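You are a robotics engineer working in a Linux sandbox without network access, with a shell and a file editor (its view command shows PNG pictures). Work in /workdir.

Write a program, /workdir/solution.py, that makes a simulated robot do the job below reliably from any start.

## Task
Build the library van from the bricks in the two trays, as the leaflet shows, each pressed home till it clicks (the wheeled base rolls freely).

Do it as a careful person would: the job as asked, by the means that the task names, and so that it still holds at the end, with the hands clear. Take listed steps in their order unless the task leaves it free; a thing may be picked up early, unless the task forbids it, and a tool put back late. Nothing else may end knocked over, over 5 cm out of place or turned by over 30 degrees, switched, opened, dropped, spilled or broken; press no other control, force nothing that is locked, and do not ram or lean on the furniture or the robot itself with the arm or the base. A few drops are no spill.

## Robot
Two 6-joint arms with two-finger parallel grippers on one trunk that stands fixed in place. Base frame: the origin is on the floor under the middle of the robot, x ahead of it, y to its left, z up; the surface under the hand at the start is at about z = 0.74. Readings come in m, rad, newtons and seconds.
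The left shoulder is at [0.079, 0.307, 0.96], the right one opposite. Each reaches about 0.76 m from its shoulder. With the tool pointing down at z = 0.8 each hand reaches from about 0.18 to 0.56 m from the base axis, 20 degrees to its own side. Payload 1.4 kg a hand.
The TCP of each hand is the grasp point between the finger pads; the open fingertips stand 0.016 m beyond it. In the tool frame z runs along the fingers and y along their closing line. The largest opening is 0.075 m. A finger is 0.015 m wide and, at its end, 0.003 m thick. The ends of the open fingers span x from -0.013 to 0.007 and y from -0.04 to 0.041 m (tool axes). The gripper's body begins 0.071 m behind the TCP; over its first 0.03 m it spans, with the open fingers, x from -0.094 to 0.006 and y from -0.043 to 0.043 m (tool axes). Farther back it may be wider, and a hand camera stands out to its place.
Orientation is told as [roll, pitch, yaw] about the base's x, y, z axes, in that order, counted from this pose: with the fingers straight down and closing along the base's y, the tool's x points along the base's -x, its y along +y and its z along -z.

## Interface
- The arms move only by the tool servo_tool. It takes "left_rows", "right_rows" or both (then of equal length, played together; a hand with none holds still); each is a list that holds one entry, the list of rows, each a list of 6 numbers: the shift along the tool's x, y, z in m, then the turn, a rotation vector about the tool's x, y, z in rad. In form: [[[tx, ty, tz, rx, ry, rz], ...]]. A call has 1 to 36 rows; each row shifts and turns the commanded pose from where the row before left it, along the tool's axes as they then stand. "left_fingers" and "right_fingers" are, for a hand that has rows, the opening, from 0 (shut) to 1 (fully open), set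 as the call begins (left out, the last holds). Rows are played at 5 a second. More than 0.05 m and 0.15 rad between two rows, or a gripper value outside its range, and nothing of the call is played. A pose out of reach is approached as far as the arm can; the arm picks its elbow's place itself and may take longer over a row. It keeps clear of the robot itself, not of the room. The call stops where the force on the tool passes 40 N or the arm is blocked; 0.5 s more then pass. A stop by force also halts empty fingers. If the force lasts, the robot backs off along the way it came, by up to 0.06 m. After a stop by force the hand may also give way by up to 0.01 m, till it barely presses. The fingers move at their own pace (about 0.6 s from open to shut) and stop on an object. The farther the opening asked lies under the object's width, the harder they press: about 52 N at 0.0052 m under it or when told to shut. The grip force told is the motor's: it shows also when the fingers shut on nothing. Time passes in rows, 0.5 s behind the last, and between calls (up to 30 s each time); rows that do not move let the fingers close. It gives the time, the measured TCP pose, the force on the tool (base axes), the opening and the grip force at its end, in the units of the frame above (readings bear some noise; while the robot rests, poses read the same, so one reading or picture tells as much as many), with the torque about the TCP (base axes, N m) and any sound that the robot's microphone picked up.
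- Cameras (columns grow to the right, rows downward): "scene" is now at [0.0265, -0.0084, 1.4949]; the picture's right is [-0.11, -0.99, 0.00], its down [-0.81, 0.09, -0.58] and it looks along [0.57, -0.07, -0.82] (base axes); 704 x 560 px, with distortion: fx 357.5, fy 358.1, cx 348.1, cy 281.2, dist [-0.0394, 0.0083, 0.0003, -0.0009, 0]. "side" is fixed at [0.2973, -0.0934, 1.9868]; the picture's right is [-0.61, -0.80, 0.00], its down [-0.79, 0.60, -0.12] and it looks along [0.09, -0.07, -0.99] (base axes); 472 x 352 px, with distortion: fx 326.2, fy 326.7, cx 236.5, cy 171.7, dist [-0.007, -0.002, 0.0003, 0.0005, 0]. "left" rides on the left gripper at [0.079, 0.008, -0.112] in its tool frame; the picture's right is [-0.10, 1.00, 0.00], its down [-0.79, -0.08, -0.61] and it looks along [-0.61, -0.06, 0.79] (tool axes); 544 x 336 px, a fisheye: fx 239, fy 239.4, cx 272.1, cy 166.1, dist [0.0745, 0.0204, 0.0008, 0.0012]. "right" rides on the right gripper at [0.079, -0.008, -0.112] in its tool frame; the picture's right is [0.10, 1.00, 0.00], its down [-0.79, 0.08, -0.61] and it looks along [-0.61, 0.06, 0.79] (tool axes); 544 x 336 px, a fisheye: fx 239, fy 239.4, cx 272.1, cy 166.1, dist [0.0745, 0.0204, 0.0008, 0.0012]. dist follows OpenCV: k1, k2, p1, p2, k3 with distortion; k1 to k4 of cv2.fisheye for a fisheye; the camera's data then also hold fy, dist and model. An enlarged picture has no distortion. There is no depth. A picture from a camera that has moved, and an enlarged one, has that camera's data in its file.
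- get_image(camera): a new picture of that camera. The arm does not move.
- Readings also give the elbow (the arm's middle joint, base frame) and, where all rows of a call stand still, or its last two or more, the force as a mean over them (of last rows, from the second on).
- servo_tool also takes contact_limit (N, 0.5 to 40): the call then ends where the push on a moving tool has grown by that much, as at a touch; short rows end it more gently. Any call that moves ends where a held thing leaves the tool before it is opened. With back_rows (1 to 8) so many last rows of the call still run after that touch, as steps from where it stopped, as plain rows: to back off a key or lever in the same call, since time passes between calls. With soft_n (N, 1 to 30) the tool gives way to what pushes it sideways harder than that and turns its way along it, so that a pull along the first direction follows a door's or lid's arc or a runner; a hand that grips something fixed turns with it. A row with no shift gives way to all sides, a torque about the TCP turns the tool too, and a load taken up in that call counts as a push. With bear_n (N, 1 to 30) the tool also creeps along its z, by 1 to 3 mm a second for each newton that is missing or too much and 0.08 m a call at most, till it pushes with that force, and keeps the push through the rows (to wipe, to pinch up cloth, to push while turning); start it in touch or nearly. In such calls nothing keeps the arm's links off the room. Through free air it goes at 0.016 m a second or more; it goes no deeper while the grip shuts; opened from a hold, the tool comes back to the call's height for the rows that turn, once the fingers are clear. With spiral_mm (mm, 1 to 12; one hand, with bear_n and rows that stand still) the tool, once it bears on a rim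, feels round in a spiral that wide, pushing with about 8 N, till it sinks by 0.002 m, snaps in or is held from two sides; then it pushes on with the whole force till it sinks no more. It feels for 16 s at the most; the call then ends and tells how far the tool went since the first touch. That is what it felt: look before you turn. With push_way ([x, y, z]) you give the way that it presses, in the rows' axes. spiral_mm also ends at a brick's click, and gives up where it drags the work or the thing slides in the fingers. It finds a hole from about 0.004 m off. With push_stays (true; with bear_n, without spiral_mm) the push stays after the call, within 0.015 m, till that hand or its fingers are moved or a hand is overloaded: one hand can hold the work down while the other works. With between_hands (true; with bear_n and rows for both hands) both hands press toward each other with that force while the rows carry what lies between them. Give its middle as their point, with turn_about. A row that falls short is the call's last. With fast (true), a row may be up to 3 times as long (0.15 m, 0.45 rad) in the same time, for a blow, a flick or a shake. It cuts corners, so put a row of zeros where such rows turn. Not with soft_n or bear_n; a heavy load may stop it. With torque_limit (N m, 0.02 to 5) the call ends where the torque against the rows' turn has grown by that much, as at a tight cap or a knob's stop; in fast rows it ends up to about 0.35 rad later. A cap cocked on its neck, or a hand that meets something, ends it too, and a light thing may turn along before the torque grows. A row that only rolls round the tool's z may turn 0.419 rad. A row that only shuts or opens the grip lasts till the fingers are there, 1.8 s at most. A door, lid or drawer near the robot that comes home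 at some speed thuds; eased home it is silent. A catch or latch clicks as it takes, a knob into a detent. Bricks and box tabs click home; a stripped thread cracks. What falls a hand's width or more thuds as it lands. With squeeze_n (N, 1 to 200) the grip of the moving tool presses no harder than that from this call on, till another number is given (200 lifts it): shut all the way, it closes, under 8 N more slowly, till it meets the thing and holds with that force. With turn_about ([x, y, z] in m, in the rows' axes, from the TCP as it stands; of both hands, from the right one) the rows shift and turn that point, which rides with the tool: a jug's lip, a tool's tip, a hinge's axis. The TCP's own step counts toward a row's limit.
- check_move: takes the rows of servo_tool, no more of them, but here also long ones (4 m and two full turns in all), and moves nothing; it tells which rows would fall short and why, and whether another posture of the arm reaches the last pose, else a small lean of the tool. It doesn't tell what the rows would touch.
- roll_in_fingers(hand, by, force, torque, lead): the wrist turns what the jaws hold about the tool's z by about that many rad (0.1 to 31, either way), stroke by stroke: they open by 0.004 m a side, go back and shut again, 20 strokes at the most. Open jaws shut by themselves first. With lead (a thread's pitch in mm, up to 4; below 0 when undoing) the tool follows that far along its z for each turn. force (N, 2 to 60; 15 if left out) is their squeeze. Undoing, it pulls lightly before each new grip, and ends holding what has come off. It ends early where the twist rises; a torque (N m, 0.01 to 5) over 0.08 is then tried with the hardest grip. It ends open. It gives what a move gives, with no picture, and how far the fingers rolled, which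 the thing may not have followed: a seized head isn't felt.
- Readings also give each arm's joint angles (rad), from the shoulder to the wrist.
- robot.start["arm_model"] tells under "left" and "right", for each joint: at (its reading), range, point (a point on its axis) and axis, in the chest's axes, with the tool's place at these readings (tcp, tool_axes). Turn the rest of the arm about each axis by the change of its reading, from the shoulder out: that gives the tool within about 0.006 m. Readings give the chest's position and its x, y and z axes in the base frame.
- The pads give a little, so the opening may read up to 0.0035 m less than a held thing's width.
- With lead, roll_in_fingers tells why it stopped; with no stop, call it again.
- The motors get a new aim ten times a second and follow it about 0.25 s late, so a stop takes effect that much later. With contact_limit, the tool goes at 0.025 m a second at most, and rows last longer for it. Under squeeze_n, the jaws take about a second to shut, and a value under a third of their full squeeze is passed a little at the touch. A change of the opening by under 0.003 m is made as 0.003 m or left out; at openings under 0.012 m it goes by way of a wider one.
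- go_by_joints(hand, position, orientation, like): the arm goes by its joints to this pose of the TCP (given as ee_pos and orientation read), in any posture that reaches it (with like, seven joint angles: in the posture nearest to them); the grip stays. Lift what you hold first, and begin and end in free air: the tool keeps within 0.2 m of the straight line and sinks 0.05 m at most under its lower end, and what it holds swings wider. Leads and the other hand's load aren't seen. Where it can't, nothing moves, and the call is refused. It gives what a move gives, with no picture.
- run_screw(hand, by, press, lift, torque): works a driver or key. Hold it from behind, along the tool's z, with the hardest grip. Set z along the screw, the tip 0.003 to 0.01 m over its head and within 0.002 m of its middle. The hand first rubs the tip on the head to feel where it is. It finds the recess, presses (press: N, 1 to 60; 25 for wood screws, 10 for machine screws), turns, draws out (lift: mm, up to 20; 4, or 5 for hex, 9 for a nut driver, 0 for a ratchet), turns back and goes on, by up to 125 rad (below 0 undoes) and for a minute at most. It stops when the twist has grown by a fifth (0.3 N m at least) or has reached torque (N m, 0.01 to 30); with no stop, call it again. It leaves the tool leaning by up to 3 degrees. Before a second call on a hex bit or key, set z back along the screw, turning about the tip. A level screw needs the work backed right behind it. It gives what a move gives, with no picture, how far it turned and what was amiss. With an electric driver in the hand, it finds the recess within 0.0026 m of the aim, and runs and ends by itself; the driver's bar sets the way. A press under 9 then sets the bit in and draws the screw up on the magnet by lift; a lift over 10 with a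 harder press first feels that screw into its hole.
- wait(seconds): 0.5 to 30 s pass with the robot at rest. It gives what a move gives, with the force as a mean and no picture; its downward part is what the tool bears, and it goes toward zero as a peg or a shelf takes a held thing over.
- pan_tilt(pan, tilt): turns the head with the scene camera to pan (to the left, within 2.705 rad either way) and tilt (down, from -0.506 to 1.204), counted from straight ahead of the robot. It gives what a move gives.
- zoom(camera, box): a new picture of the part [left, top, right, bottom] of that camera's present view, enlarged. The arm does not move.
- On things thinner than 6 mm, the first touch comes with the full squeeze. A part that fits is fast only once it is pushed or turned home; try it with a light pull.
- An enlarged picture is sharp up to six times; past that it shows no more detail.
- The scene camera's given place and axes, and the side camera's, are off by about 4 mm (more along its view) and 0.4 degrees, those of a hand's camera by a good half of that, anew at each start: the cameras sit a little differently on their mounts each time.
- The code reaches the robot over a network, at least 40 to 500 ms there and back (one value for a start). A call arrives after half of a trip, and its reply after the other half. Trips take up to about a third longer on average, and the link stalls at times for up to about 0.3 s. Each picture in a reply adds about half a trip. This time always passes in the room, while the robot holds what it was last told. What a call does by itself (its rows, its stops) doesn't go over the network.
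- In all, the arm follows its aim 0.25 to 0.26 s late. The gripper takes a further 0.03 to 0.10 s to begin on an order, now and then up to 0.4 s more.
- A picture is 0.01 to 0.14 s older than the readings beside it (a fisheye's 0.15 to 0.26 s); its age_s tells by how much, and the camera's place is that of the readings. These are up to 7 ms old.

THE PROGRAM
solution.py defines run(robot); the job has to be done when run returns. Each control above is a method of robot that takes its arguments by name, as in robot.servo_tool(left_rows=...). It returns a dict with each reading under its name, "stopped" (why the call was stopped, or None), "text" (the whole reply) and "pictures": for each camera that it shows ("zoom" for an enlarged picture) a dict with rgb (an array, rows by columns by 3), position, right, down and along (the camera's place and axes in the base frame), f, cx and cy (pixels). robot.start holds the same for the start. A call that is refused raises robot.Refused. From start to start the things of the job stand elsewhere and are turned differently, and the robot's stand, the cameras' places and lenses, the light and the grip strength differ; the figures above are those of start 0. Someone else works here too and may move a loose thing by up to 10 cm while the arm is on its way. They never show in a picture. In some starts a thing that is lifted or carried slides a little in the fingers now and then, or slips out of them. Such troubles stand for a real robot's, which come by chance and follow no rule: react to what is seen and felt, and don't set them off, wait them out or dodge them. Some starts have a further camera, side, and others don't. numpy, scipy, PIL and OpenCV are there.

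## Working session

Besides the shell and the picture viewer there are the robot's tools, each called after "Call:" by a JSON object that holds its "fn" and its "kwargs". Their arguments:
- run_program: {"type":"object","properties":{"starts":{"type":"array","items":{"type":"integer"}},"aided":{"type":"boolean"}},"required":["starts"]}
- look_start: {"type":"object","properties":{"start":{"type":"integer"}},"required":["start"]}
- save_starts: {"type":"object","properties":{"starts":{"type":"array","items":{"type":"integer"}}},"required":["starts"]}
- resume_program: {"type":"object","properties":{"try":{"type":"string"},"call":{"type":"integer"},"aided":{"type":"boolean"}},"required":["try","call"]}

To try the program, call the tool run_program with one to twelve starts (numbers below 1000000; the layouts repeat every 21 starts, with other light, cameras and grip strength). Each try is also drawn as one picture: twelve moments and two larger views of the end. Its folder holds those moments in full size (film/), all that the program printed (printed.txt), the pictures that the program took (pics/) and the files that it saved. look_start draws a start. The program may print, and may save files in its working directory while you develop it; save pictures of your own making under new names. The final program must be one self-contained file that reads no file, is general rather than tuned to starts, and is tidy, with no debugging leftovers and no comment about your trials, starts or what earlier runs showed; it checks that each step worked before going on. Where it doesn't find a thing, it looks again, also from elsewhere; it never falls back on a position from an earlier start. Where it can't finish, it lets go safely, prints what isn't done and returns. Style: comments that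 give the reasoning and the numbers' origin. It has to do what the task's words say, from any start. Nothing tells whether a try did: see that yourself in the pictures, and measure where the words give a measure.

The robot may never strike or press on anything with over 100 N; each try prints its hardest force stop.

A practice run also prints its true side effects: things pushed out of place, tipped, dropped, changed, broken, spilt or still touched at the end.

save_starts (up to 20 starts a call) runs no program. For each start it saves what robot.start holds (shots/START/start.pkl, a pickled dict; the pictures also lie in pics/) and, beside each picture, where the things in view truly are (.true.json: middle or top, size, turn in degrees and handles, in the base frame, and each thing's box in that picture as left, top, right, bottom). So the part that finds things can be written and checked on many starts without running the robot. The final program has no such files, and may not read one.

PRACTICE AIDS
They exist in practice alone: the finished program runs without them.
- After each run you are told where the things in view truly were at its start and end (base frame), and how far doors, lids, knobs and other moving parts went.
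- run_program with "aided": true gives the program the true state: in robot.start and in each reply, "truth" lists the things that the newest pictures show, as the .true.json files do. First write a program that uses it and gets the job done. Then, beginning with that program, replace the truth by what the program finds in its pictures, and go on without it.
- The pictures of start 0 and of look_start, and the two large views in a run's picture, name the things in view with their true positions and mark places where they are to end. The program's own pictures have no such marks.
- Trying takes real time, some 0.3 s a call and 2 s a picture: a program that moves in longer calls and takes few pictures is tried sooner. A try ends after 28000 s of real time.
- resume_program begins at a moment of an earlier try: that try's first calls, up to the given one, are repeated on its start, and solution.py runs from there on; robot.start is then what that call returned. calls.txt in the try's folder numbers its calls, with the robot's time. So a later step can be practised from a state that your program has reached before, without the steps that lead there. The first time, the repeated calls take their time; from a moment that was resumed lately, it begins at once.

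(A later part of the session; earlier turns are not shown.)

View /tmp/m.png

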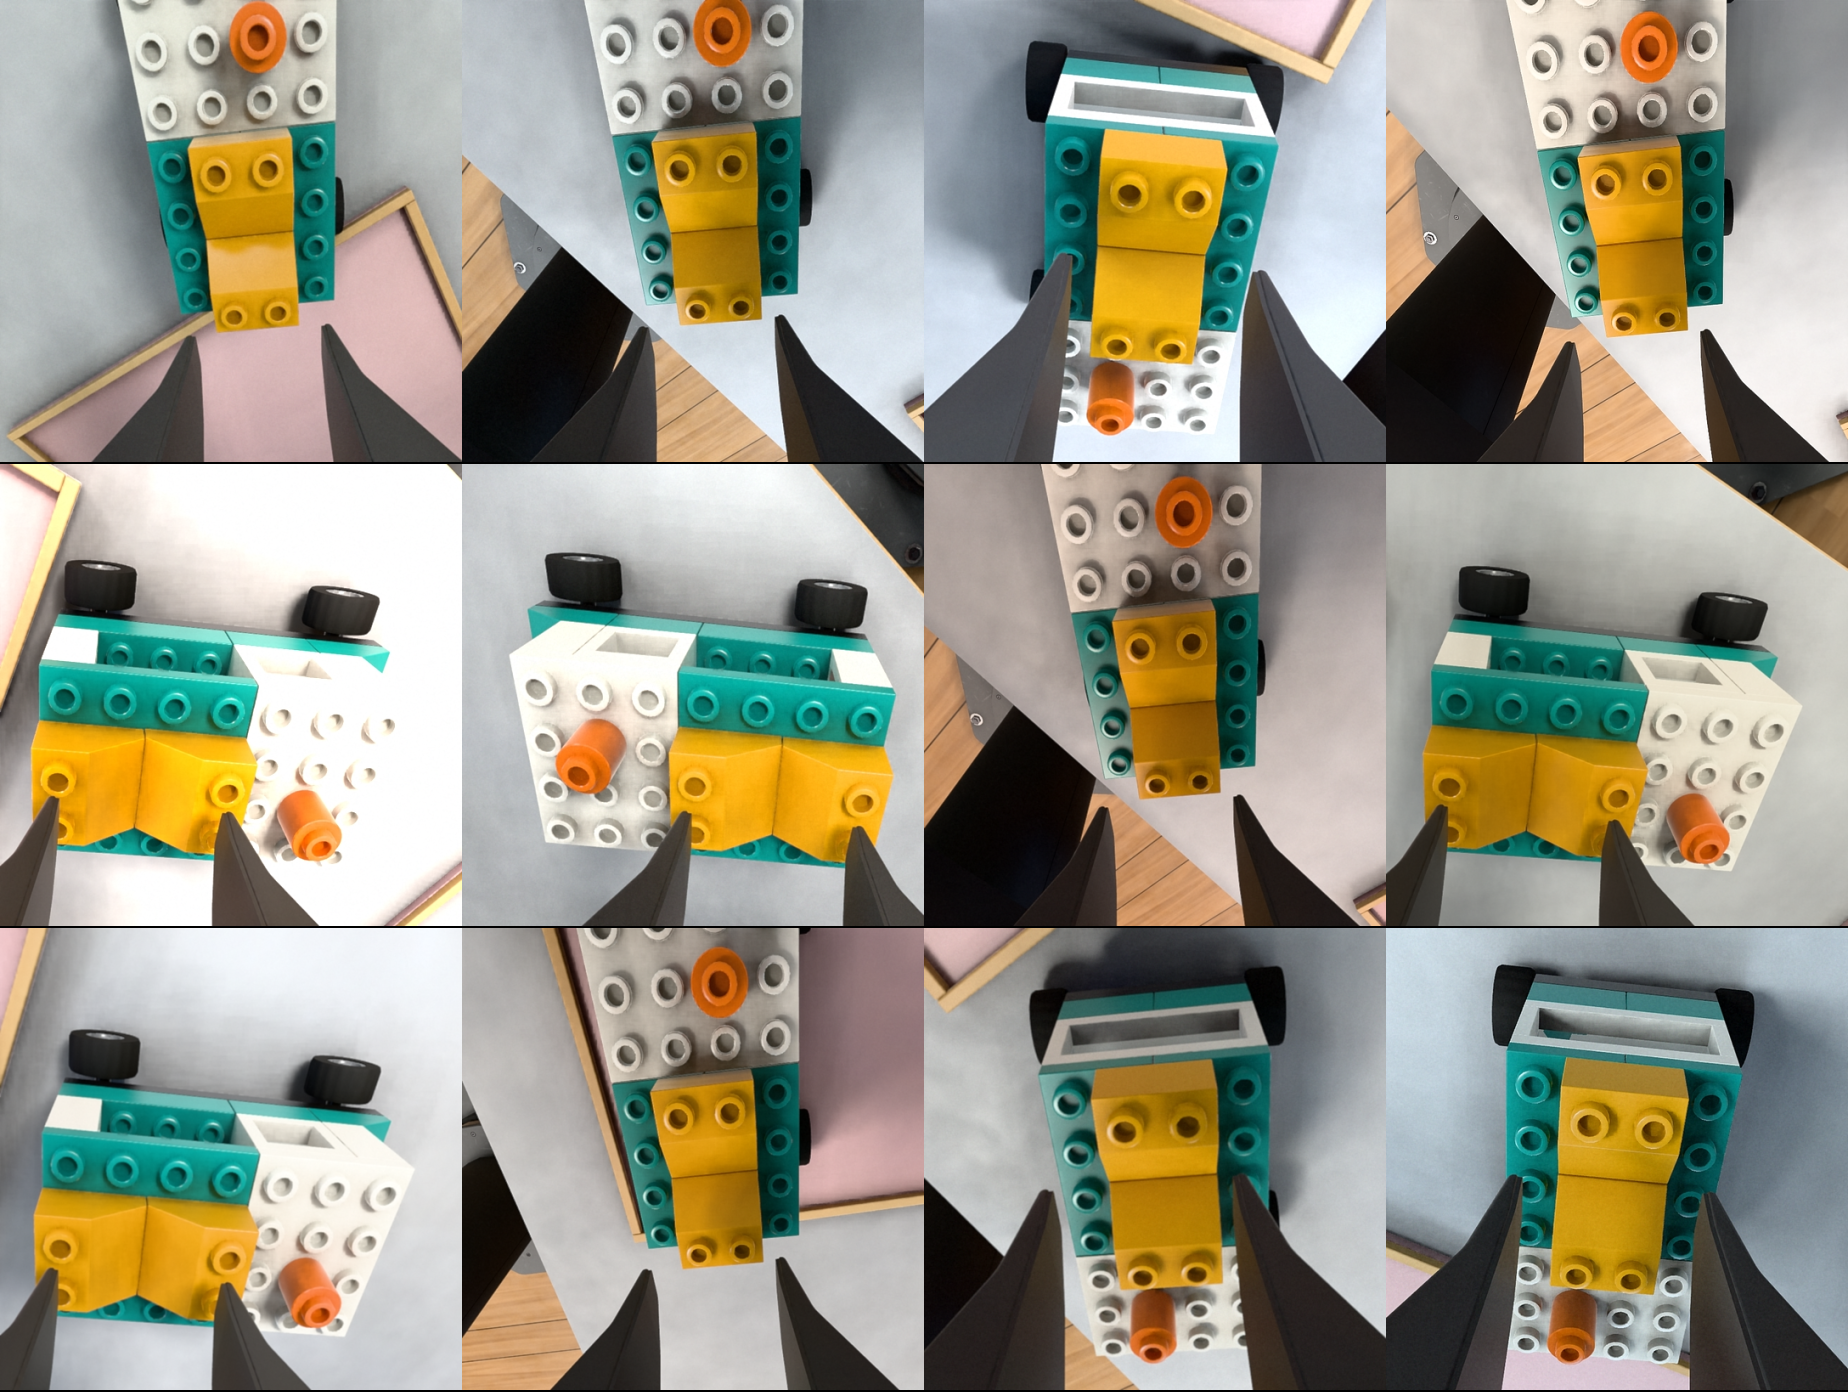

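```bash
cd /workdir && ls runs/052_start131 && ls runs/052_start131/film && cat runs/052_start131/printed.txt && ls start0 start0/pics && cp solution.py /tmp/solution_final_backup.py && md5sum solution.py
```

```text
calls.txt
film
film.png
pics
printed.txt
solution.py
00_0s.png
01_54s.png
02_124s.png
03_238s.png
04_373s.png
05_592s.png
06_866s.png
07_1071s.png
08_1328s.png
09_1729s.png
10_2125s.png
11_2616s.png
Starting the step anew: the teal brick 2x4 lies otherwise than was thought.
Starting the step anew: the teal brick 2x4 lies otherwise than was thought.
Starting the step anew: the teal brick 2x4 has to be taken in another way.
Starting the step anew: the blue brick 1x2 is not where it was.
Starting the step anew: the left arm was stopped: stopped in row 20 (left hand): the held thing left the tool; the commanded pose is now the measured one.
start0:
pics

start0/pics:
000_left.json
000_left.png
000_right.json
000_right.png
000_scene.json
000_scene.png
000_side.json
000_side.png
edd558c74a05968d6ec7e3c65c353668  solution.py
```

```bash
cd /workdir && head -5 runs/052_start132/calls.txt | cut -c1-250; for s in 132 155; do echo == $s; grep -n -i -E "force|stopp" runs/052_start$s/calls.txt | cut -c1-260 | head -10; done
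```

```text
1 2.8 s servo_tool
2 6.6 s servo_tool
3 7.8 s pan_tilt
4 8.0 s get_image
5 8.3 s zoom
== 132
== 155
```

Call:
{"fn": "run_program", "kwargs": {"starts": [20,41,62,148,149,151,158,160,161,163,164,165]}}

```text
start 20: the program ran to its end; ended at 3062 s after 1426 calls; force stops 0; side effects: none; picture: runs/053_start20/film.png
truly, at the start (base frame, m): black wheeled base middle [0.496, 0.027, 0.758], turned -176.0 degrees; teal two-by-four brick middle [0.35, -0.466, 0.752], turned -52.0 degrees; teal two-by-four brick middle [0.445, -0.197, 0.758], turned -44.0 degrees; teal two-by-four brick middle [0.373, 0.301, 0.758], turned -109.0 degrees; teal two-by-four sloped brick middle [0.475, 0.136, 0.752], turned 27.0 degrees; red one-by-two brick middle [0.578, 0.25, 0.758], turned -120.0 degrees; yellow one-by-two brick middle [0.405, 0.111, 0.752], turned 30.0 degrees; blue one-by-two brick middle [0.532, 0.234, 0.758], turned -166.0 degrees; green one-by-two brick middle [0.469, -0.33, 0.758], turned -46.0 degrees; purple one-by-two brick middle [0.344, -0.085, 0.752], turned 79.0 degrees; orange one-by-two brick middle [0.408, 0.429, 0.758], turned 27.0 degrees; white one-by-two window frame middle [0.428, -0.27, 0.767], turned -104.0 degrees; white one-by-two window frame middle [0.356, -0.24, 0.767], turned 76.0 degrees; white one-by-four window frame middle [0.612, -0.227, 0.767], turned -136.0 degrees; white one-by-four window frame middle [0.336, 0.039, 0.761], turned 23.0 degrees; teal two-by-four building plate middle [0.563, 0.549, 0.745], turned -95.0 degrees
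truly, at the end (base frame, m): black wheeled base middle [0.336, 0.08, 0.758], turned -122.0 degrees; teal two-by-four brick middle [0.333, 0.044, 0.784], turned -122.0 degrees; teal two-by-four brick middle [0.344, 0.093, 0.784], turned -32.0 degrees; teal two-by-four brick middle [0.306, 0.061, 0.784], turned -122.0 degrees; teal two-by-four sloped brick middle [0.361, 0.121, 0.784], turned 58.0 degrees; red one-by-two brick middle [0.315, 0.046, 0.803], turned -32.0 degrees; yellow one-by-two brick middle [0.323, 0.059, 0.803], turned 149.0 degrees; blue one-by-two brick middle [0.332, 0.073, 0.803], turned 149.0 degrees; green one-by-two brick middle [0.315, 0.046, 0.822], turned -32.0 degrees; purple one-by-two brick middle [0.323, 0.059, 0.822], turned 148.0 degrees; orange one-by-two brick middle [0.332, 0.073, 0.822], turned 149.0 degrees; white one-by-two window frame middle [0.365, 0.081, 0.813], turned -122.0 degrees; white one-by-two window frame middle [0.324, 0.106, 0.812], turned 58.0 degrees; white one-by-four window frame middle [0.307, 0.032, 0.813], turned -32.0 degrees; white one-by-four window frame middle [0.357, 0.114, 0.813], turned 148.0 degrees; teal two-by-four building plate middle [0.333, 0.044, 0.835], turned -122.0 degrees
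Starting the step anew: the yellow slope 2x2 is not where it was.

start 41: the program ran to its end; ended at 2500 s after 1307 calls; force stops 0; side effects: none; picture: runs/053_start41/film.png
truly, at the start (base frame, m): black wheeled base middle [0.496, 0.027, 0.758], turned -176.0 degrees; teal two-by-four brick middle [0.35, -0.466, 0.752], turned -52.0 degrees; teal two-by-four brick middle [0.445, -0.197, 0.758], turned -44.0 degrees; teal two-by-four brick middle [0.373, 0.301, 0.758], turned -109.0 degrees; teal two-by-four sloped brick middle [0.475, 0.136, 0.752], turned 27.0 degrees; red one-by-two brick middle [0.578, 0.25, 0.758], turned -120.0 degrees; yellow one-by-two brick middle [0.405, 0.111, 0.752], turned 30.0 degrees; blue one-by-two brick middle [0.532, 0.234, 0.758], turned -166.0 degrees; green one-by-two brick middle [0.469, -0.33, 0.758], turned -46.0 degrees; purple one-by-two brick middle [0.344, -0.085, 0.752], turned 79.0 degrees; orange one-by-two brick middle [0.408, 0.429, 0.758], turned 27.0 degrees; white one-by-two window frame middle [0.428, -0.27, 0.767], turned -104.0 degrees; white one-by-two window frame middle [0.356, -0.24, 0.767], turned 76.0 degrees; white one-by-four window frame middle [0.612, -0.227, 0.767], turned -136.0 degrees; white one-by-four window frame middle [0.336, 0.039, 0.761], turned 23.0 degrees; teal two-by-four building plate middle [0.563, 0.549, 0.745], turned -95.0 degrees
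truly, at the end (base frame, m): black wheeled base middle [0.342, 0.1, 0.758], turned -125.0 degrees; teal two-by-four brick middle [0.337, 0.065, 0.784], turned 55.0 degrees; teal two-by-four brick middle [0.351, 0.113, 0.784], turned 145.0 degrees; teal two-by-four brick middle [0.311, 0.083, 0.784], turned -125.0 degrees; teal two-by-four sloped brick middle [0.369, 0.139, 0.784], turned 55.0 degrees; red one-by-two brick middle [0.319, 0.067, 0.803], turned -35.0 degrees; yellow one-by-two brick middle [0.328, 0.08, 0.803], turned -35.0 degrees; blue one-by-two brick middle [0.337, 0.093, 0.803], turned 145.0 degrees; green one-by-two brick middle [0.319, 0.067, 0.822], turned 145.0 degrees; purple one-by-two brick middle [0.328, 0.08, 0.822], turned 145.0 degrees; orange one-by-two brick middle [0.338, 0.093, 0.822], turned 145.0 degrees; white one-by-two window frame middle [0.371, 0.099, 0.813], turned -125.0 degrees; white one-by-two window frame middle [0.331, 0.127, 0.813], turned 55.0 degrees; white one-by-four window frame middle [0.31, 0.054, 0.813], turned 145.0 degrees; white one-by-four window frame middle [0.365, 0.133, 0.812], turned -35.0 degrees; teal two-by-four building plate middle [0.337, 0.065, 0.835], turned -125.0 degrees

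start 62: the program ran to its end; ended at 2661 s after 1266 calls; force stops 0; side effects: none; picture: runs/053_start62/film.png
truly, at the start (base frame, m): black wheeled base middle [0.496, 0.027, 0.758], turned -176.0 degrees; teal two-by-four brick middle [0.35, -0.466, 0.752], turned -52.0 degrees; teal two-by-four brick middle [0.445, -0.197, 0.758], turned -44.0 degrees; teal two-by-four brick middle [0.373, 0.301, 0.758], turned -109.0 degrees; teal two-by-four sloped brick middle [0.475, 0.136, 0.752], turned 27.0 degrees; red one-by-two brick middle [0.578, 0.25, 0.758], turned -120.0 degrees; yellow one-by-two brick middle [0.405, 0.111, 0.752], turned 30.0 degrees; blue one-by-two brick middle [0.532, 0.234, 0.758], turned -166.0 degrees; green one-by-two brick middle [0.469, -0.33, 0.758], turned -46.0 degrees; purple one-by-two brick middle [0.344, -0.085, 0.752], turned 79.0 degrees; orange one-by-two brick middle [0.408, 0.429, 0.758], turned 27.0 degrees; white one-by-two window frame middle [0.428, -0.27, 0.767], turned -104.0 degrees; white one-by-two window frame middle [0.356, -0.24, 0.767], turned 76.0 degrees; white one-by-four window frame middle [0.612, -0.227, 0.767], turned -136.0 degrees; white one-by-four window frame middle [0.336, 0.039, 0.761], turned 23.0 degrees; teal two-by-four building plate middle [0.563, 0.549, 0.745], turned -95.0 degrees
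truly, at the end (base frame, m): black wheeled base middle [0.334, 0.083, 0.758], turned -124.0 degrees; teal two-by-four brick middle [0.329, 0.048, 0.784], turned -124.0 degrees; teal two-by-four brick middle [0.343, 0.097, 0.784], turned -34.0 degrees; teal two-by-four brick middle [0.303, 0.066, 0.784], turned -124.0 degrees; teal two-by-four sloped brick middle [0.361, 0.123, 0.784], turned 56.0 degrees; red one-by-two brick middle [0.312, 0.05, 0.803], turned -34.0 degrees; yellow one-by-two brick middle [0.321, 0.064, 0.803], turned 146.0 degrees; blue one-by-two brick middle [0.329, 0.077, 0.803], turned 146.0 degrees; green one-by-two brick middle [0.312, 0.05, 0.822], turned 146.0 degrees; purple one-by-two brick middle [0.32, 0.064, 0.822], turned 146.0 degrees; orange one-by-two brick middle [0.329, 0.077, 0.822], turned 146.0 degrees; white one-by-two window frame middle [0.363, 0.083, 0.813], turned -124.0 degrees; white one-by-two window frame middle [0.323, 0.11, 0.812], turned 56.0 degrees; white one-by-four window frame middle [0.303, 0.037, 0.813], turned -34.0 degrees; white one-by-four window frame middle [0.356, 0.117, 0.813], turned 146.0 degrees; teal two-by-four building plate middle [0.329, 0.048, 0.835], turned -124.0 degrees
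Starting the step anew: the left hand does not get to the purple brick 1x2.

start 148: the program ran to its end; ended at 2176 s after 1201 calls; force stops 0; side effects: none; picture: runs/053_start148/film.png
truly, at the start (base frame, m): black wheeled base middle [0.48, -0.037, 0.758], turned 158.0 degrees; teal two-by-four brick middle [0.669, -0.353, 0.758], turned 177.0 degrees; teal two-by-four brick middle [0.476, -0.413, 0.758], turned 104.0 degrees; teal two-by-four brick middle [0.644, -0.049, 0.752], turned -73.0 degrees; teal two-by-four sloped brick middle [0.352, -0.147, 0.752], turned -48.0 degrees; red one-by-two brick middle [0.576, 0.06, 0.752], turned 20.0 degrees; yellow one-by-two brick middle [0.703, 0.364, 0.752], turned -130.0 degrees; blue one-by-two brick middle [0.592, 0.158, 0.758], turned 80.0 degrees; green one-by-two brick middle [0.641, -0.188, 0.752], turned -40.0 degrees; purple one-by-two brick middle [0.623, -0.421, 0.758], turned -64.0 degrees; orange one-by-two brick middle [0.366, 0.073, 0.752], turned 24.0 degrees; white one-by-two window frame middle [0.33, -0.334, 0.761], turned 108.0 degrees; white one-by-two window frame middle [0.337, -0.384, 0.761], turned -118.0 degrees; white one-by-four window frame middle [0.331, -0.242, 0.761], turned -89.0 degrees; white one-by-four window frame middle [0.437, -0.149, 0.761], turned 14.0 degrees; teal two-by-four building plate middle [0.549, 0.309, 0.751], turned -7.0 degrees
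truly, at the end (base frame, m): black wheeled base middle [0.404, -0.16, 0.758], turned -67.0 degrees; teal two-by-four brick middle [0.406, -0.124, 0.784], turned -67.0 degrees; teal two-by-four brick middle [0.377, -0.137, 0.784], turned -67.0 degrees; teal two-by-four brick middle [0.41, -0.175, 0.784], turned -157.0 degrees; teal two-by-four sloped brick middle [0.422, -0.204, 0.784], turned -67.0 degrees; red one-by-two brick middle [0.388, -0.123, 0.803], turned -157.0 degrees; yellow one-by-two brick middle [0.395, -0.138, 0.803], turned 23.0 degrees; blue one-by-two brick middle [0.401, -0.153, 0.803], turned -157.0 degrees; green one-by-two brick middle [0.388, -0.123, 0.822], turned 23.0 degrees; purple one-by-two brick middle [0.395, -0.138, 0.822], turned 23.0 degrees; orange one-by-two brick middle [0.401, -0.153, 0.822], turned -157.0 degrees; white one-by-two window frame middle [0.388, -0.184, 0.813], turned 113.0 degrees; white one-by-two window frame middle [0.432, -0.165, 0.812], turned 113.0 degrees; white one-by-four window frame middle [0.382, -0.108, 0.812], turned 23.0 degrees; white one-by-four window frame middle [0.419, -0.197, 0.813], turned 23.0 degrees; teal two-by-four building plate middle [0.406, -0.124, 0.835], turned 113.0 degrees

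start 149: the program ran to its end; ended at 2825 s after 1370 calls; force stops 0; side effects: none; picture: runs/053_start149/film.png
truly, at the start (base frame, m): black wheeled base middle [0.463, 0.006, 0.758], turned -157.0 degrees; teal two-by-four brick middle [0.54, -0.123, 0.752], turned -123.0 degrees; teal two-by-four brick middle [0.298, -0.518, 0.752], turned 3.0 degrees; teal two-by-four brick middle [0.653, -0.009, 0.752], turned 72.0 degrees; teal two-by-four sloped brick middle [0.315, -0.09, 0.752], turned 2.0 degrees; red one-by-two brick middle [0.459, 0.25, 0.758], turned -22.0 degrees; yellow one-by-two brick middle [0.49, 0.477, 0.752], turned 81.0 degrees; blue one-by-two brick middle [0.435, 0.325, 0.758], turned -174.0 degrees; green one-by-two brick middle [0.436, -0.458, 0.752], turned -101.0 degrees; purple one-by-two brick middle [0.58, -0.036, 0.752], turned 76.0 degrees; orange one-by-two brick middle [0.333, 0.201, 0.758], turned -31.0 degrees; white one-by-two window frame middle [0.43, -0.092, 0.761], turned 16.0 degrees; white one-by-two window frame middle [0.324, -0.471, 0.761], turned 151.0 degrees; white one-by-four window frame middle [0.554, -0.286, 0.767], turned -86.0 degrees; white one-by-four window frame middle [0.386, -0.289, 0.767], turned 96.0 degrees; teal two-by-four building plate middle [0.581, 0.369, 0.751], turned 81.0 degrees
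truly, at the end (base frame, m): black wheeled base middle [0.342, 0.05, 0.758], turned -132.0 degrees; teal two-by-four brick middle [0.333, 0.016, 0.784], turned -132.0 degrees; teal two-by-four brick middle [0.309, 0.037, 0.784], turned 49.0 degrees; teal two-by-four brick middle [0.353, 0.062, 0.784], turned 138.0 degrees; teal two-by-four sloped brick middle [0.374, 0.086, 0.784], turned 48.0 degrees; red one-by-two brick middle [0.315, 0.02, 0.803], turned -42.0 degrees; yellow one-by-two brick middle [0.326, 0.032, 0.803], turned 138.0 degrees; blue one-by-two brick middle [0.337, 0.044, 0.803], turned -42.0 degrees; green one-by-two brick middle [0.315, 0.02, 0.822], turned -42.0 degrees; purple one-by-two brick middle [0.326, 0.032, 0.822], turned 138.0 degrees; orange one-by-two brick middle [0.337, 0.044, 0.822], turned -42.0 degrees; white one-by-two window frame middle [0.371, 0.047, 0.813], turned -132.0 degrees; white one-by-two window frame middle [0.335, 0.078, 0.813], turned -132.0 degrees; white one-by-four window frame middle [0.305, 0.008, 0.813], turned -42.0 degrees; white one-by-four window frame middle [0.368, 0.08, 0.812], turned 138.0 degrees; teal two-by-four building plate middle [0.333, 0.016, 0.835], turned 49.0 degrees
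Starting the step anew: the yellow brick 1x2 has slid too far in the fingers.

start 151: the program ran to its end; ended at 2950 s after 1567 calls; force stops 0; side effects: none; picture: runs/053_start151/film.png
truly, at the start (base frame, m): black wheeled base middle [0.548, -0.062, 0.758], turned 174.0 degrees; teal two-by-four brick middle [0.602, -0.461, 0.758], turned 32.0 degrees; teal two-by-four brick middle [0.564, -0.173, 0.752], turned 98.0 degrees; teal two-by-four brick middle [0.288, 0.106, 0.752], turned -153.0 degrees; teal two-by-four sloped brick middle [0.295, -0.425, 0.752], turned -170.0 degrees; red one-by-two brick middle [0.543, 0.444, 0.752], turned -97.0 degrees; yellow one-by-two brick middle [0.609, 0.309, 0.758], turned 178.0 degrees; blue one-by-two brick middle [0.502, 0.18, 0.758], turned -134.0 degrees; green one-by-two brick middle [0.418, -0.148, 0.752], turned -51.0 degrees; purple one-by-two brick middle [0.452, -0.441, 0.758], turned -59.0 degrees; orange one-by-two brick middle [0.635, 0.272, 0.758], turned -83.0 degrees; white one-by-two window frame middle [0.499, -0.182, 0.761], turned 59.0 degrees; white one-by-two window frame middle [0.261, -0.309, 0.761], turned 30.0 degrees; white one-by-four window frame middle [0.573, -0.334, 0.767], turned -8.0 degrees; white one-by-four window frame middle [0.605, -0.286, 0.767], turned -162.0 degrees; teal two-by-four building plate middle [0.367, 0.475, 0.745], turned 154.0 degrees
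truly, at the end (base frame, m): black wheeled base middle [0.371, -0.128, 0.758], turned -63.0 degrees; teal two-by-four brick middle [0.379, -0.142, 0.784], turned 27.0 degrees; teal two-by-four brick middle [0.371, -0.092, 0.784], turned 117.0 degrees; teal two-by-four brick middle [0.343, -0.107, 0.784], turned 117.0 degrees; teal two-by-four sloped brick middle [0.393, -0.171, 0.784], turned -63.0 degrees; red one-by-two brick middle [0.354, -0.092, 0.803], turned 27.0 degrees; yellow one-by-two brick middle [0.361, -0.107, 0.803], turned 27.0 degrees; blue one-by-two brick middle [0.368, -0.121, 0.803], turned -153.0 degrees; green one-by-two brick middle [0.354, -0.092, 0.822], turned 27.0 degrees; purple one-by-two brick middle [0.361, -0.107, 0.822], turned -154.0 degrees; orange one-by-two brick middle [0.368, -0.121, 0.822], turned 26.0 degrees; white one-by-two window frame middle [0.357, -0.153, 0.813], turned -63.0 degrees; white one-by-two window frame middle [0.4, -0.132, 0.812], turned -63.0 degrees; white one-by-four window frame middle [0.389, -0.164, 0.813], turned 27.0 degrees; white one-by-four window frame middle [0.346, -0.078, 0.812], turned 27.0 degrees; teal two-by-four building plate middle [0.372, -0.092, 0.835], turned 116.0 degrees
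Starting the step anew: the right arm was stopped: stopped in row 33 (right hand): the held thing left the tool; the commanded pose is now the measured one.

start 158: the program ran to its end; ended at 692 s after 413 calls; force stops 0; side effects: none; picture: runs/053_start158/film.png
truly, at the start (base frame, m): black wheeled base middle [0.58, -0.123, 0.758], turned 158.0 degrees; teal two-by-four brick middle [0.59, -0.433, 0.758], turned 141.0 degrees; teal two-by-four brick middle [0.509, -0.321, 0.758], turned -96.0 degrees; teal two-by-four brick middle [0.412, -0.028, 0.752], turned 114.0 degrees; teal two-by-four sloped brick middle [0.595, -0.323, 0.758], turned -113.0 degrees; red one-by-two brick middle [0.532, 0.284, 0.758], turned 103.0 degrees; yellow one-by-two brick middle [0.332, -0.069, 0.752], turned 155.0 degrees; blue one-by-two brick middle [0.427, 0.376, 0.752], turned -152.0 degrees; green one-by-two brick middle [0.546, -0.507, 0.758], turned 1.0 degrees; purple one-by-two brick middle [0.393, -0.203, 0.752], turned -160.0 degrees; orange one-by-two brick middle [0.288, 0.05, 0.752], turned 169.0 degrees; white one-by-two window frame middle [0.396, -0.144, 0.761], turned -30.0 degrees; white one-by-two window frame middle [0.301, -0.576, 0.761], turned -140.0 degrees; white one-by-four window frame middle [0.464, -0.199, 0.761], turned -82.0 degrees; white one-by-four window frame middle [0.485, -0.449, 0.767], turned 146.0 degrees; teal two-by-four building plate middle [0.554, 0.159, 0.751], turned 24.0 degrees
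truly, at the end (base frame, m): black wheeled base middle [0.336, -0.186, 0.804], turned 178.0 degrees; teal two-by-four brick middle [0.338, -0.16, 0.82], turned 175.0 degrees; teal two-by-four brick middle [0.322, -0.159, 0.772], turned -98.0 degrees; teal two-by-four brick middle [0.354, -0.162, 0.772], turned 165.0 degrees; teal two-by-four sloped brick middle [0.338, -0.16, 0.852], turned 167.0 degrees; red one-by-two brick middle [0.437, -0.133, 0.752], turned -153.0 degrees; yellow one-by-two brick middle [0.311, -0.034, 0.752], turned 151.0 degrees; blue one-by-two brick middle [0.427, 0.376, 0.752], turned -152.0 degrees; green one-by-two brick middle [0.546, -0.507, 0.758], turned 1.0 degrees; purple one-by-two brick middle [0.412, -0.362, 0.758], turned -164.0 degrees; orange one-by-two brick middle [0.288, 0.05, 0.752], turned 169.0 degrees; white one-by-two window frame middle [0.415, -0.303, 0.767], turned 75.0 degrees; white one-by-two window frame middle [0.301, -0.576, 0.761], turned -140.0 degrees; white one-by-four window frame middle [0.464, -0.199, 0.761], turned -82.0 degrees; white one-by-four window frame middle [0.485, -0.449, 0.767], turned 146.0 degrees; teal two-by-four building plate middle [0.554, 0.159, 0.751], turned 24.0 degrees
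Starting the step anew: the fingers have not shut on the red brick 1x2.
Starting the step anew: the van is not to be seen.
Starting the step anew: the van is not to be seen.
Starting the step anew: the van is not to be seen.
Starting the step anew: the van is not to be seen.
Starting the step anew: the van is not to be seen.
Starting the step anew: the van is not to be seen.
Starting the step anew: the van is not to be seen.
Starting the step anew: the van is not to be seen.
Not done: the red brick 1x2 at (-2.5, 0) is not mounted.
Not done: the yellow brick 1x2 at (-1.5, 0) is not mounted.
Not done: the blue brick 1x2 at (-0.5, 0) is not mounted.
Not done: the green brick 1x2 at (-2.5, 0) is not mounted.
Not done: the purple brick 1x2 at (-1.5, 0) is not mounted.
Not done: the orange brick 1x2 at (-0.5, 0) is not mounted.
Not done: the white window 1x2 at (1, -1.5) is not mounted.
Not done: the white window 1x2 at (1, 1.5) is not mounted.
Not done: the white window 1x4 at (2.5, 0) is not mounted.
Not done: the white window 1x4 at (-3.5, 0) is not mounted.
Not done: the teal plate 2x4 at (-2, -1) is not mounted.
Not done: the teal plate 2x4 at (-2, 1) is not mounted.
Not done: the white plate 3x4 at (1.5, 0) is not mounted.
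Not done: the yellow slope 2x2 at (-1, 0) is not mounted.
Not done: the orange round 1x1 at (1.5, -0.5) is not mounted.
Not done: the yellow slope 2x2 at (-3, 0) is not mounted.

start 160: the program ran to its end; ended at 2254 s after 1204 calls; force stops 0; side effects: none; picture: runs/053_start160/film.png
truly, at the start (base frame, m): black wheeled base middle [0.485, -0.04, 0.758], turned 132.0 degrees; teal two-by-four brick middle [0.359, -0.564, 0.752], turned -157.0 degrees; teal two-by-four brick middle [0.369, -0.426, 0.758], turned -104.0 degrees; teal two-by-four brick middle [0.337, -0.059, 0.752], turned 37.0 degrees; teal two-by-four sloped brick middle [0.482, -0.176, 0.752], turned 46.0 degrees; red one-by-two brick middle [0.501, 0.189, 0.758], turned 96.0 degrees; yellow one-by-two brick middle [0.41, 0.24, 0.758], turned -33.0 degrees; blue one-by-two brick middle [0.372, 0.033, 0.752], turned -56.0 degrees; green one-by-two brick middle [0.556, -0.303, 0.758], turned -35.0 degrees; purple one-by-two brick middle [0.429, -0.477, 0.758], turned -8.0 degrees; orange one-by-two brick middle [0.292, 0.072, 0.752], turned 13.0 degrees; white one-by-two window frame middle [0.289, 0.034, 0.761], turned 2.0 degrees; white one-by-two window frame middle [0.438, -0.325, 0.767], turned 25.0 degrees; white one-by-four window frame middle [0.514, -0.363, 0.767], turned 27.0 degrees; white one-by-four window frame middle [0.365, -0.135, 0.761], turned -134.0 degrees; teal two-by-four building plate middle [0.377, 0.426, 0.745], turned 77.0 degrees
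truly, at the end (base frame, m): black wheeled base middle [0.359, -0.137, 0.758], turned 126.0 degrees; teal two-by-four brick middle [0.39, -0.154, 0.784], turned -54.0 degrees; teal two-by-four brick middle [0.349, -0.124, 0.784], turned 36.0 degrees; teal two-by-four brick middle [0.364, -0.172, 0.784], turned 126.0 degrees; teal two-by-four sloped brick middle [0.331, -0.098, 0.784], turned 126.0 degrees; red one-by-two brick middle [0.382, -0.169, 0.803], turned -144.0 degrees; yellow one-by-two brick middle [0.372, -0.156, 0.803], turned 36.0 degrees; blue one-by-two brick middle [0.363, -0.143, 0.803], turned 35.0 degrees; green one-by-two brick middle [0.382, -0.169, 0.822], turned 36.0 degrees; purple one-by-two brick middle [0.372, -0.156, 0.822], turned 36.0 degrees; orange one-by-two brick middle [0.363, -0.143, 0.822], turned 35.0 degrees; white one-by-two window frame middle [0.369, -0.11, 0.813], turned 126.0 degrees; white one-by-two window frame middle [0.33, -0.138, 0.812], turned 125.0 degrees; white one-by-four window frame middle [0.391, -0.182, 0.813], turned 36.0 degrees; white one-by-four window frame middle [0.335, -0.104, 0.813], turned 36.0 degrees; teal two-by-four building plate middle [0.364, -0.172, 0.835], turned -54.0 degrees
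Starting the step anew: the blue brick 1x2 is not where it was.

start 161: the program ran to its end; ended at 2774 s after 1418 calls; force stops 0; side effects: none; picture: runs/053_start161/film.png
truly, at the start (base frame, m): black wheeled base middle [0.559, -0.065, 0.758], turned 93.0 degrees; teal two-by-four brick middle [0.398, -0.483, 0.758], turned 147.0 degrees; teal two-by-four brick middle [0.57, -0.313, 0.758], turned -178.0 degrees; teal two-by-four brick middle [0.325, 0.238, 0.752], turned 179.0 degrees; teal two-by-four sloped brick middle [0.457, -0.137, 0.752], turned -84.0 degrees; red one-by-two brick middle [0.41, 0.254, 0.758], turned -5.0 degrees; yellow one-by-two brick middle [0.614, 0.26, 0.758], turned -12.0 degrees; blue one-by-two brick middle [0.572, 0.297, 0.758], turned -77.0 degrees; green one-by-two brick middle [0.374, -0.143, 0.752], turned 99.0 degrees; purple one-by-two brick middle [0.594, -0.413, 0.758], turned 58.0 degrees; orange one-by-two brick middle [0.341, 0.374, 0.752], turned 141.0 degrees; white one-by-two window frame middle [0.473, -0.2, 0.761], turned -165.0 degrees; white one-by-two window frame middle [0.445, -0.594, 0.761], turned 166.0 degrees; white one-by-four window frame middle [0.527, -0.403, 0.767], turned -132.0 degrees; white one-by-four window frame middle [0.313, -0.412, 0.761], turned 81.0 degrees; teal two-by-four building plate middle [0.567, 0.111, 0.751], turned -127.0 degrees
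truly, at the end (base frame, m): black wheeled base middle [0.399, -0.177, 0.758], turned 113.0 degrees; teal two-by-four brick middle [0.397, -0.213, 0.784], turned 113.0 degrees; teal two-by-four brick middle [0.393, -0.162, 0.784], turned 23.0 degrees; teal two-by-four brick middle [0.426, -0.2, 0.784], turned -67.0 degrees; teal two-by-four sloped brick middle [0.38, -0.133, 0.784], turned 113.0 degrees; red one-by-two brick middle [0.415, -0.214, 0.803], turned -157.0 degrees; yellow one-by-two brick middle [0.409, -0.199, 0.803], turned 23.0 degrees; blue one-by-two brick middle [0.402, -0.184, 0.803], turned -157.0 degrees; green one-by-two brick middle [0.415, -0.214, 0.822], turned 24.0 degrees; purple one-by-two brick middle [0.409, -0.199, 0.822], turned -157.0 degrees; orange one-by-two brick middle [0.402, -0.184, 0.822], turned -157.0 degrees; white one-by-two window frame middle [0.371, -0.172, 0.812], turned -66.0 degrees; white one-by-two window frame middle [0.415, -0.153, 0.812], turned 113.0 degrees; white one-by-four window frame middle [0.421, -0.228, 0.813], turned -157.0 degrees; white one-by-four window frame middle [0.383, -0.14, 0.812], turned -156.0 degrees; teal two-by-four building plate middle [0.426, -0.2, 0.835], turned -66.0 degrees
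Starting the step anew: the teal plate 2x4 is not where it was.

start 163: the program ran to its end; ended at 2562 s after 1289 calls; force stops 0; side effects: none; picture: runs/053_start163/film.png
truly, at the start (base frame, m): black wheeled base middle [0.534, -0.041, 0.758], turned 73.0 degrees; teal two-by-four brick middle [0.604, -0.231, 0.752], turned 96.0 degrees; teal two-by-four brick middle [0.444, -0.198, 0.752], turned 51.0 degrees; teal two-by-four brick middle [0.453, 0.207, 0.758], turned 64.0 degrees; teal two-by-four sloped brick middle [0.664, -0.168, 0.752], turned -172.0 degrees; red one-by-two brick middle [0.659, 0.029, 0.752], turned 22.0 degrees; yellow one-by-two brick middle [0.403, 0.125, 0.758], turned 164.0 degrees; blue one-by-two brick middle [0.635, 0.195, 0.758], turned -94.0 degrees; green one-by-two brick middle [0.539, -0.519, 0.758], turned 91.0 degrees; purple one-by-two brick middle [0.359, -0.108, 0.752], turned -73.0 degrees; orange one-by-two brick middle [0.491, 0.429, 0.752], turned 44.0 degrees; white one-by-two window frame middle [0.411, -0.518, 0.767], turned -171.0 degrees; white one-by-two window frame middle [0.646, -0.387, 0.767], turned 82.0 degrees; white one-by-four window frame middle [0.521, -0.18, 0.761], turned -148.0 degrees; white one-by-four window frame middle [0.342, -0.207, 0.761], turned 172.0 degrees; teal two-by-four building plate middle [0.316, 0.139, 0.745], turned 81.0 degrees
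truly, at the end (base frame, m): black wheeled base middle [0.392, -0.173, 0.758], turned 113.0 degrees; teal two-by-four brick middle [0.386, -0.158, 0.784], turned -157.0 degrees; teal two-by-four brick middle [0.39, -0.208, 0.784], turned -67.0 degrees; teal two-by-four brick middle [0.419, -0.196, 0.784], turned 113.0 degrees; teal two-by-four sloped brick middle [0.373, -0.129, 0.784], turned 113.0 degrees; red one-by-two brick middle [0.408, -0.21, 0.803], turned 23.0 degrees; yellow one-by-two brick middle [0.401, -0.195, 0.803], turned -157.0 degrees; blue one-by-two brick middle [0.395, -0.18, 0.803], turned -157.0 degrees; green one-by-two brick middle [0.408, -0.21, 0.822], turned 23.0 degrees; purple one-by-two brick middle [0.401, -0.195, 0.822], turned 23.0 degrees; orange one-by-two brick middle [0.395, -0.18, 0.822], turned 23.0 degrees; white one-by-two window frame middle [0.364, -0.167, 0.813], turned -67.0 degrees; white one-by-two window frame middle [0.408, -0.149, 0.812], turned -67.0 degrees; white one-by-four window frame middle [0.414, -0.224, 0.813], turned -157.0 degrees; white one-by-four window frame middle [0.376, -0.136, 0.813], turned -157.0 degrees; teal two-by-four building plate middle [0.39, -0.208, 0.835], turned -67.0 degrees

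start 164: the program ran to its end; ended at 2295 s after 1223 calls; force stops 0; side effects: none; picture: runs/053_start164/film.png
truly, at the start (base frame, m): black wheeled base middle [0.456, 0.005, 0.758], turned -3.0 degrees; teal two-by-four brick middle [0.503, -0.228, 0.758], turned 6.0 degrees; teal two-by-four brick middle [0.581, -0.481, 0.752], turned -29.0 degrees; teal two-by-four brick middle [0.424, 0.101, 0.752], turned -8.0 degrees; teal two-by-four sloped brick middle [0.343, -0.093, 0.752], turned 106.0 degrees; red one-by-two brick middle [0.452, 0.208, 0.758], turned -121.0 degrees; yellow one-by-two brick middle [0.284, 0.349, 0.752], turned -91.0 degrees; blue one-by-two brick middle [0.343, 0.36, 0.758], turned 78.0 degrees; green one-by-two brick middle [0.263, -0.306, 0.752], turned -52.0 degrees; purple one-by-two brick middle [0.517, -0.118, 0.752], turned 53.0 degrees; orange one-by-two brick middle [0.283, 0.247, 0.752], turned -56.0 degrees; white one-by-two window frame middle [0.456, -0.519, 0.761], turned 107.0 degrees; white one-by-two window frame middle [0.566, -0.293, 0.767], turned 4.0 degrees; white one-by-four window frame middle [0.275, -0.221, 0.761], turned 159.0 degrees; white one-by-four window frame middle [0.323, 0.091, 0.761], turned -72.0 degrees; teal two-by-four building plate middle [0.569, 0.391, 0.751], turned -53.0 degrees
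truly, at the end (base frame, m): black wheeled base middle [0.327, -0.029, 0.758], turned -50.0 degrees; teal two-by-four brick middle [0.295, -0.015, 0.784], turned 130.0 degrees; teal two-by-four brick middle [0.338, -0.041, 0.784], turned 40.0 degrees; teal two-by-four brick middle [0.319, 0.006, 0.784], turned -50.0 degrees; teal two-by-four sloped brick middle [0.358, -0.066, 0.784], turned -50.0 degrees; red one-by-two brick middle [0.302, 0.001, 0.803], turned -140.0 degrees; yellow one-by-two brick middle [0.312, -0.011, 0.803], turned -140.0 degrees; blue one-by-two brick middle [0.322, -0.023, 0.803], turned 40.0 degrees; green one-by-two brick middle [0.302, 0.001, 0.822], turned -140.0 degrees; purple one-by-two brick middle [0.312, -0.011, 0.822], turned 40.0 degrees; orange one-by-two brick middle [0.322, -0.023, 0.822], turned 41.0 degrees; white one-by-two window frame middle [0.319, -0.057, 0.813], turned 130.0 degrees; white one-by-two window frame middle [0.356, -0.026, 0.812], turned -49.0 degrees; white one-by-four window frame middle [0.291, 0.014, 0.813], turned 40.0 degrees; white one-by-four window frame middle [0.353, -0.06, 0.813], turned -140.0 degrees; teal two-by-four building plate middle [0.295, -0.015, 0.835], turned -50.0 degrees
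Starting the step anew: the red brick 1x2 is not where it was.

start 165: the program ran to its end; ended at 2289 s after 1246 calls; force stops 0; side effects: none; picture: runs/053_start165/film.png
truly, at the start (base frame, m): black wheeled base middle [0.504, 0.009, 0.758], turned -73.0 degrees; teal two-by-four brick middle [0.477, -0.391, 0.758], turned -175.0 degrees; teal two-by-four brick middle [0.373, -0.088, 0.752], turned -139.0 degrees; teal two-by-four brick middle [0.4, 0.046, 0.752], turned -68.0 degrees; teal two-by-four sloped brick middle [0.285, -0.014, 0.752], turned -99.0 degrees; red one-by-two brick middle [0.619, 0.04, 0.752], turned 91.0 degrees; yellow one-by-two brick middle [0.333, 0.365, 0.758], turned -56.0 degrees; blue one-by-two brick middle [0.377, 0.155, 0.752], turned -127.0 degrees; green one-by-two brick middle [0.555, -0.336, 0.758], turned -135.0 degrees; purple one-by-two brick middle [0.425, -0.264, 0.758], turned -150.0 degrees; orange one-by-two brick middle [0.368, 0.255, 0.758], turned 17.0 degrees; white one-by-two window frame middle [0.656, -0.01, 0.761], turned 64.0 degrees; white one-by-two window frame middle [0.548, -0.4, 0.767], turned 87.0 degrees; white one-by-four window frame middle [0.565, -0.207, 0.767], turned -6.0 degrees; white one-by-four window frame middle [0.379, -0.03, 0.761], turned -1.0 degrees; teal two-by-four building plate middle [0.646, 0.542, 0.745], turned 147.0 degrees
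truly, at the end (base frame, m): black wheeled base middle [0.347, 0.102, 0.758], turned -118.0 degrees; teal two-by-four brick middle [0.354, 0.116, 0.784], turned -28.0 degrees; teal two-by-four brick middle [0.346, 0.066, 0.784], turned -118.0 degrees; teal two-by-four brick middle [0.318, 0.081, 0.784], turned -118.0 degrees; teal two-by-four sloped brick middle [0.369, 0.144, 0.784], turned 62.0 degrees; red one-by-two brick middle [0.328, 0.066, 0.803], turned -28.0 degrees; yellow one-by-two brick middle [0.336, 0.08, 0.803], turned -28.0 degrees; blue one-by-two brick middle [0.343, 0.095, 0.803], turned -28.0 degrees; green one-by-two brick middle [0.328, 0.066, 0.822], turned 152.0 degrees; purple one-by-two brick middle [0.336, 0.08, 0.822], turned -28.0 degrees; orange one-by-two brick middle [0.343, 0.095, 0.822], turned 152.0 degrees; white one-by-two window frame middle [0.376, 0.105, 0.812], turned 62.0 degrees; white one-by-two window frame middle [0.333, 0.127, 0.813], turned 62.0 degrees; white one-by-four window frame middle [0.321, 0.052, 0.813], turned 152.0 degrees; white one-by-four window frame middle [0.365, 0.137, 0.812], turned 152.0 degrees; teal two-by-four building plate middle [0.346, 0.066, 0.835], turned 62.0 degrees
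```

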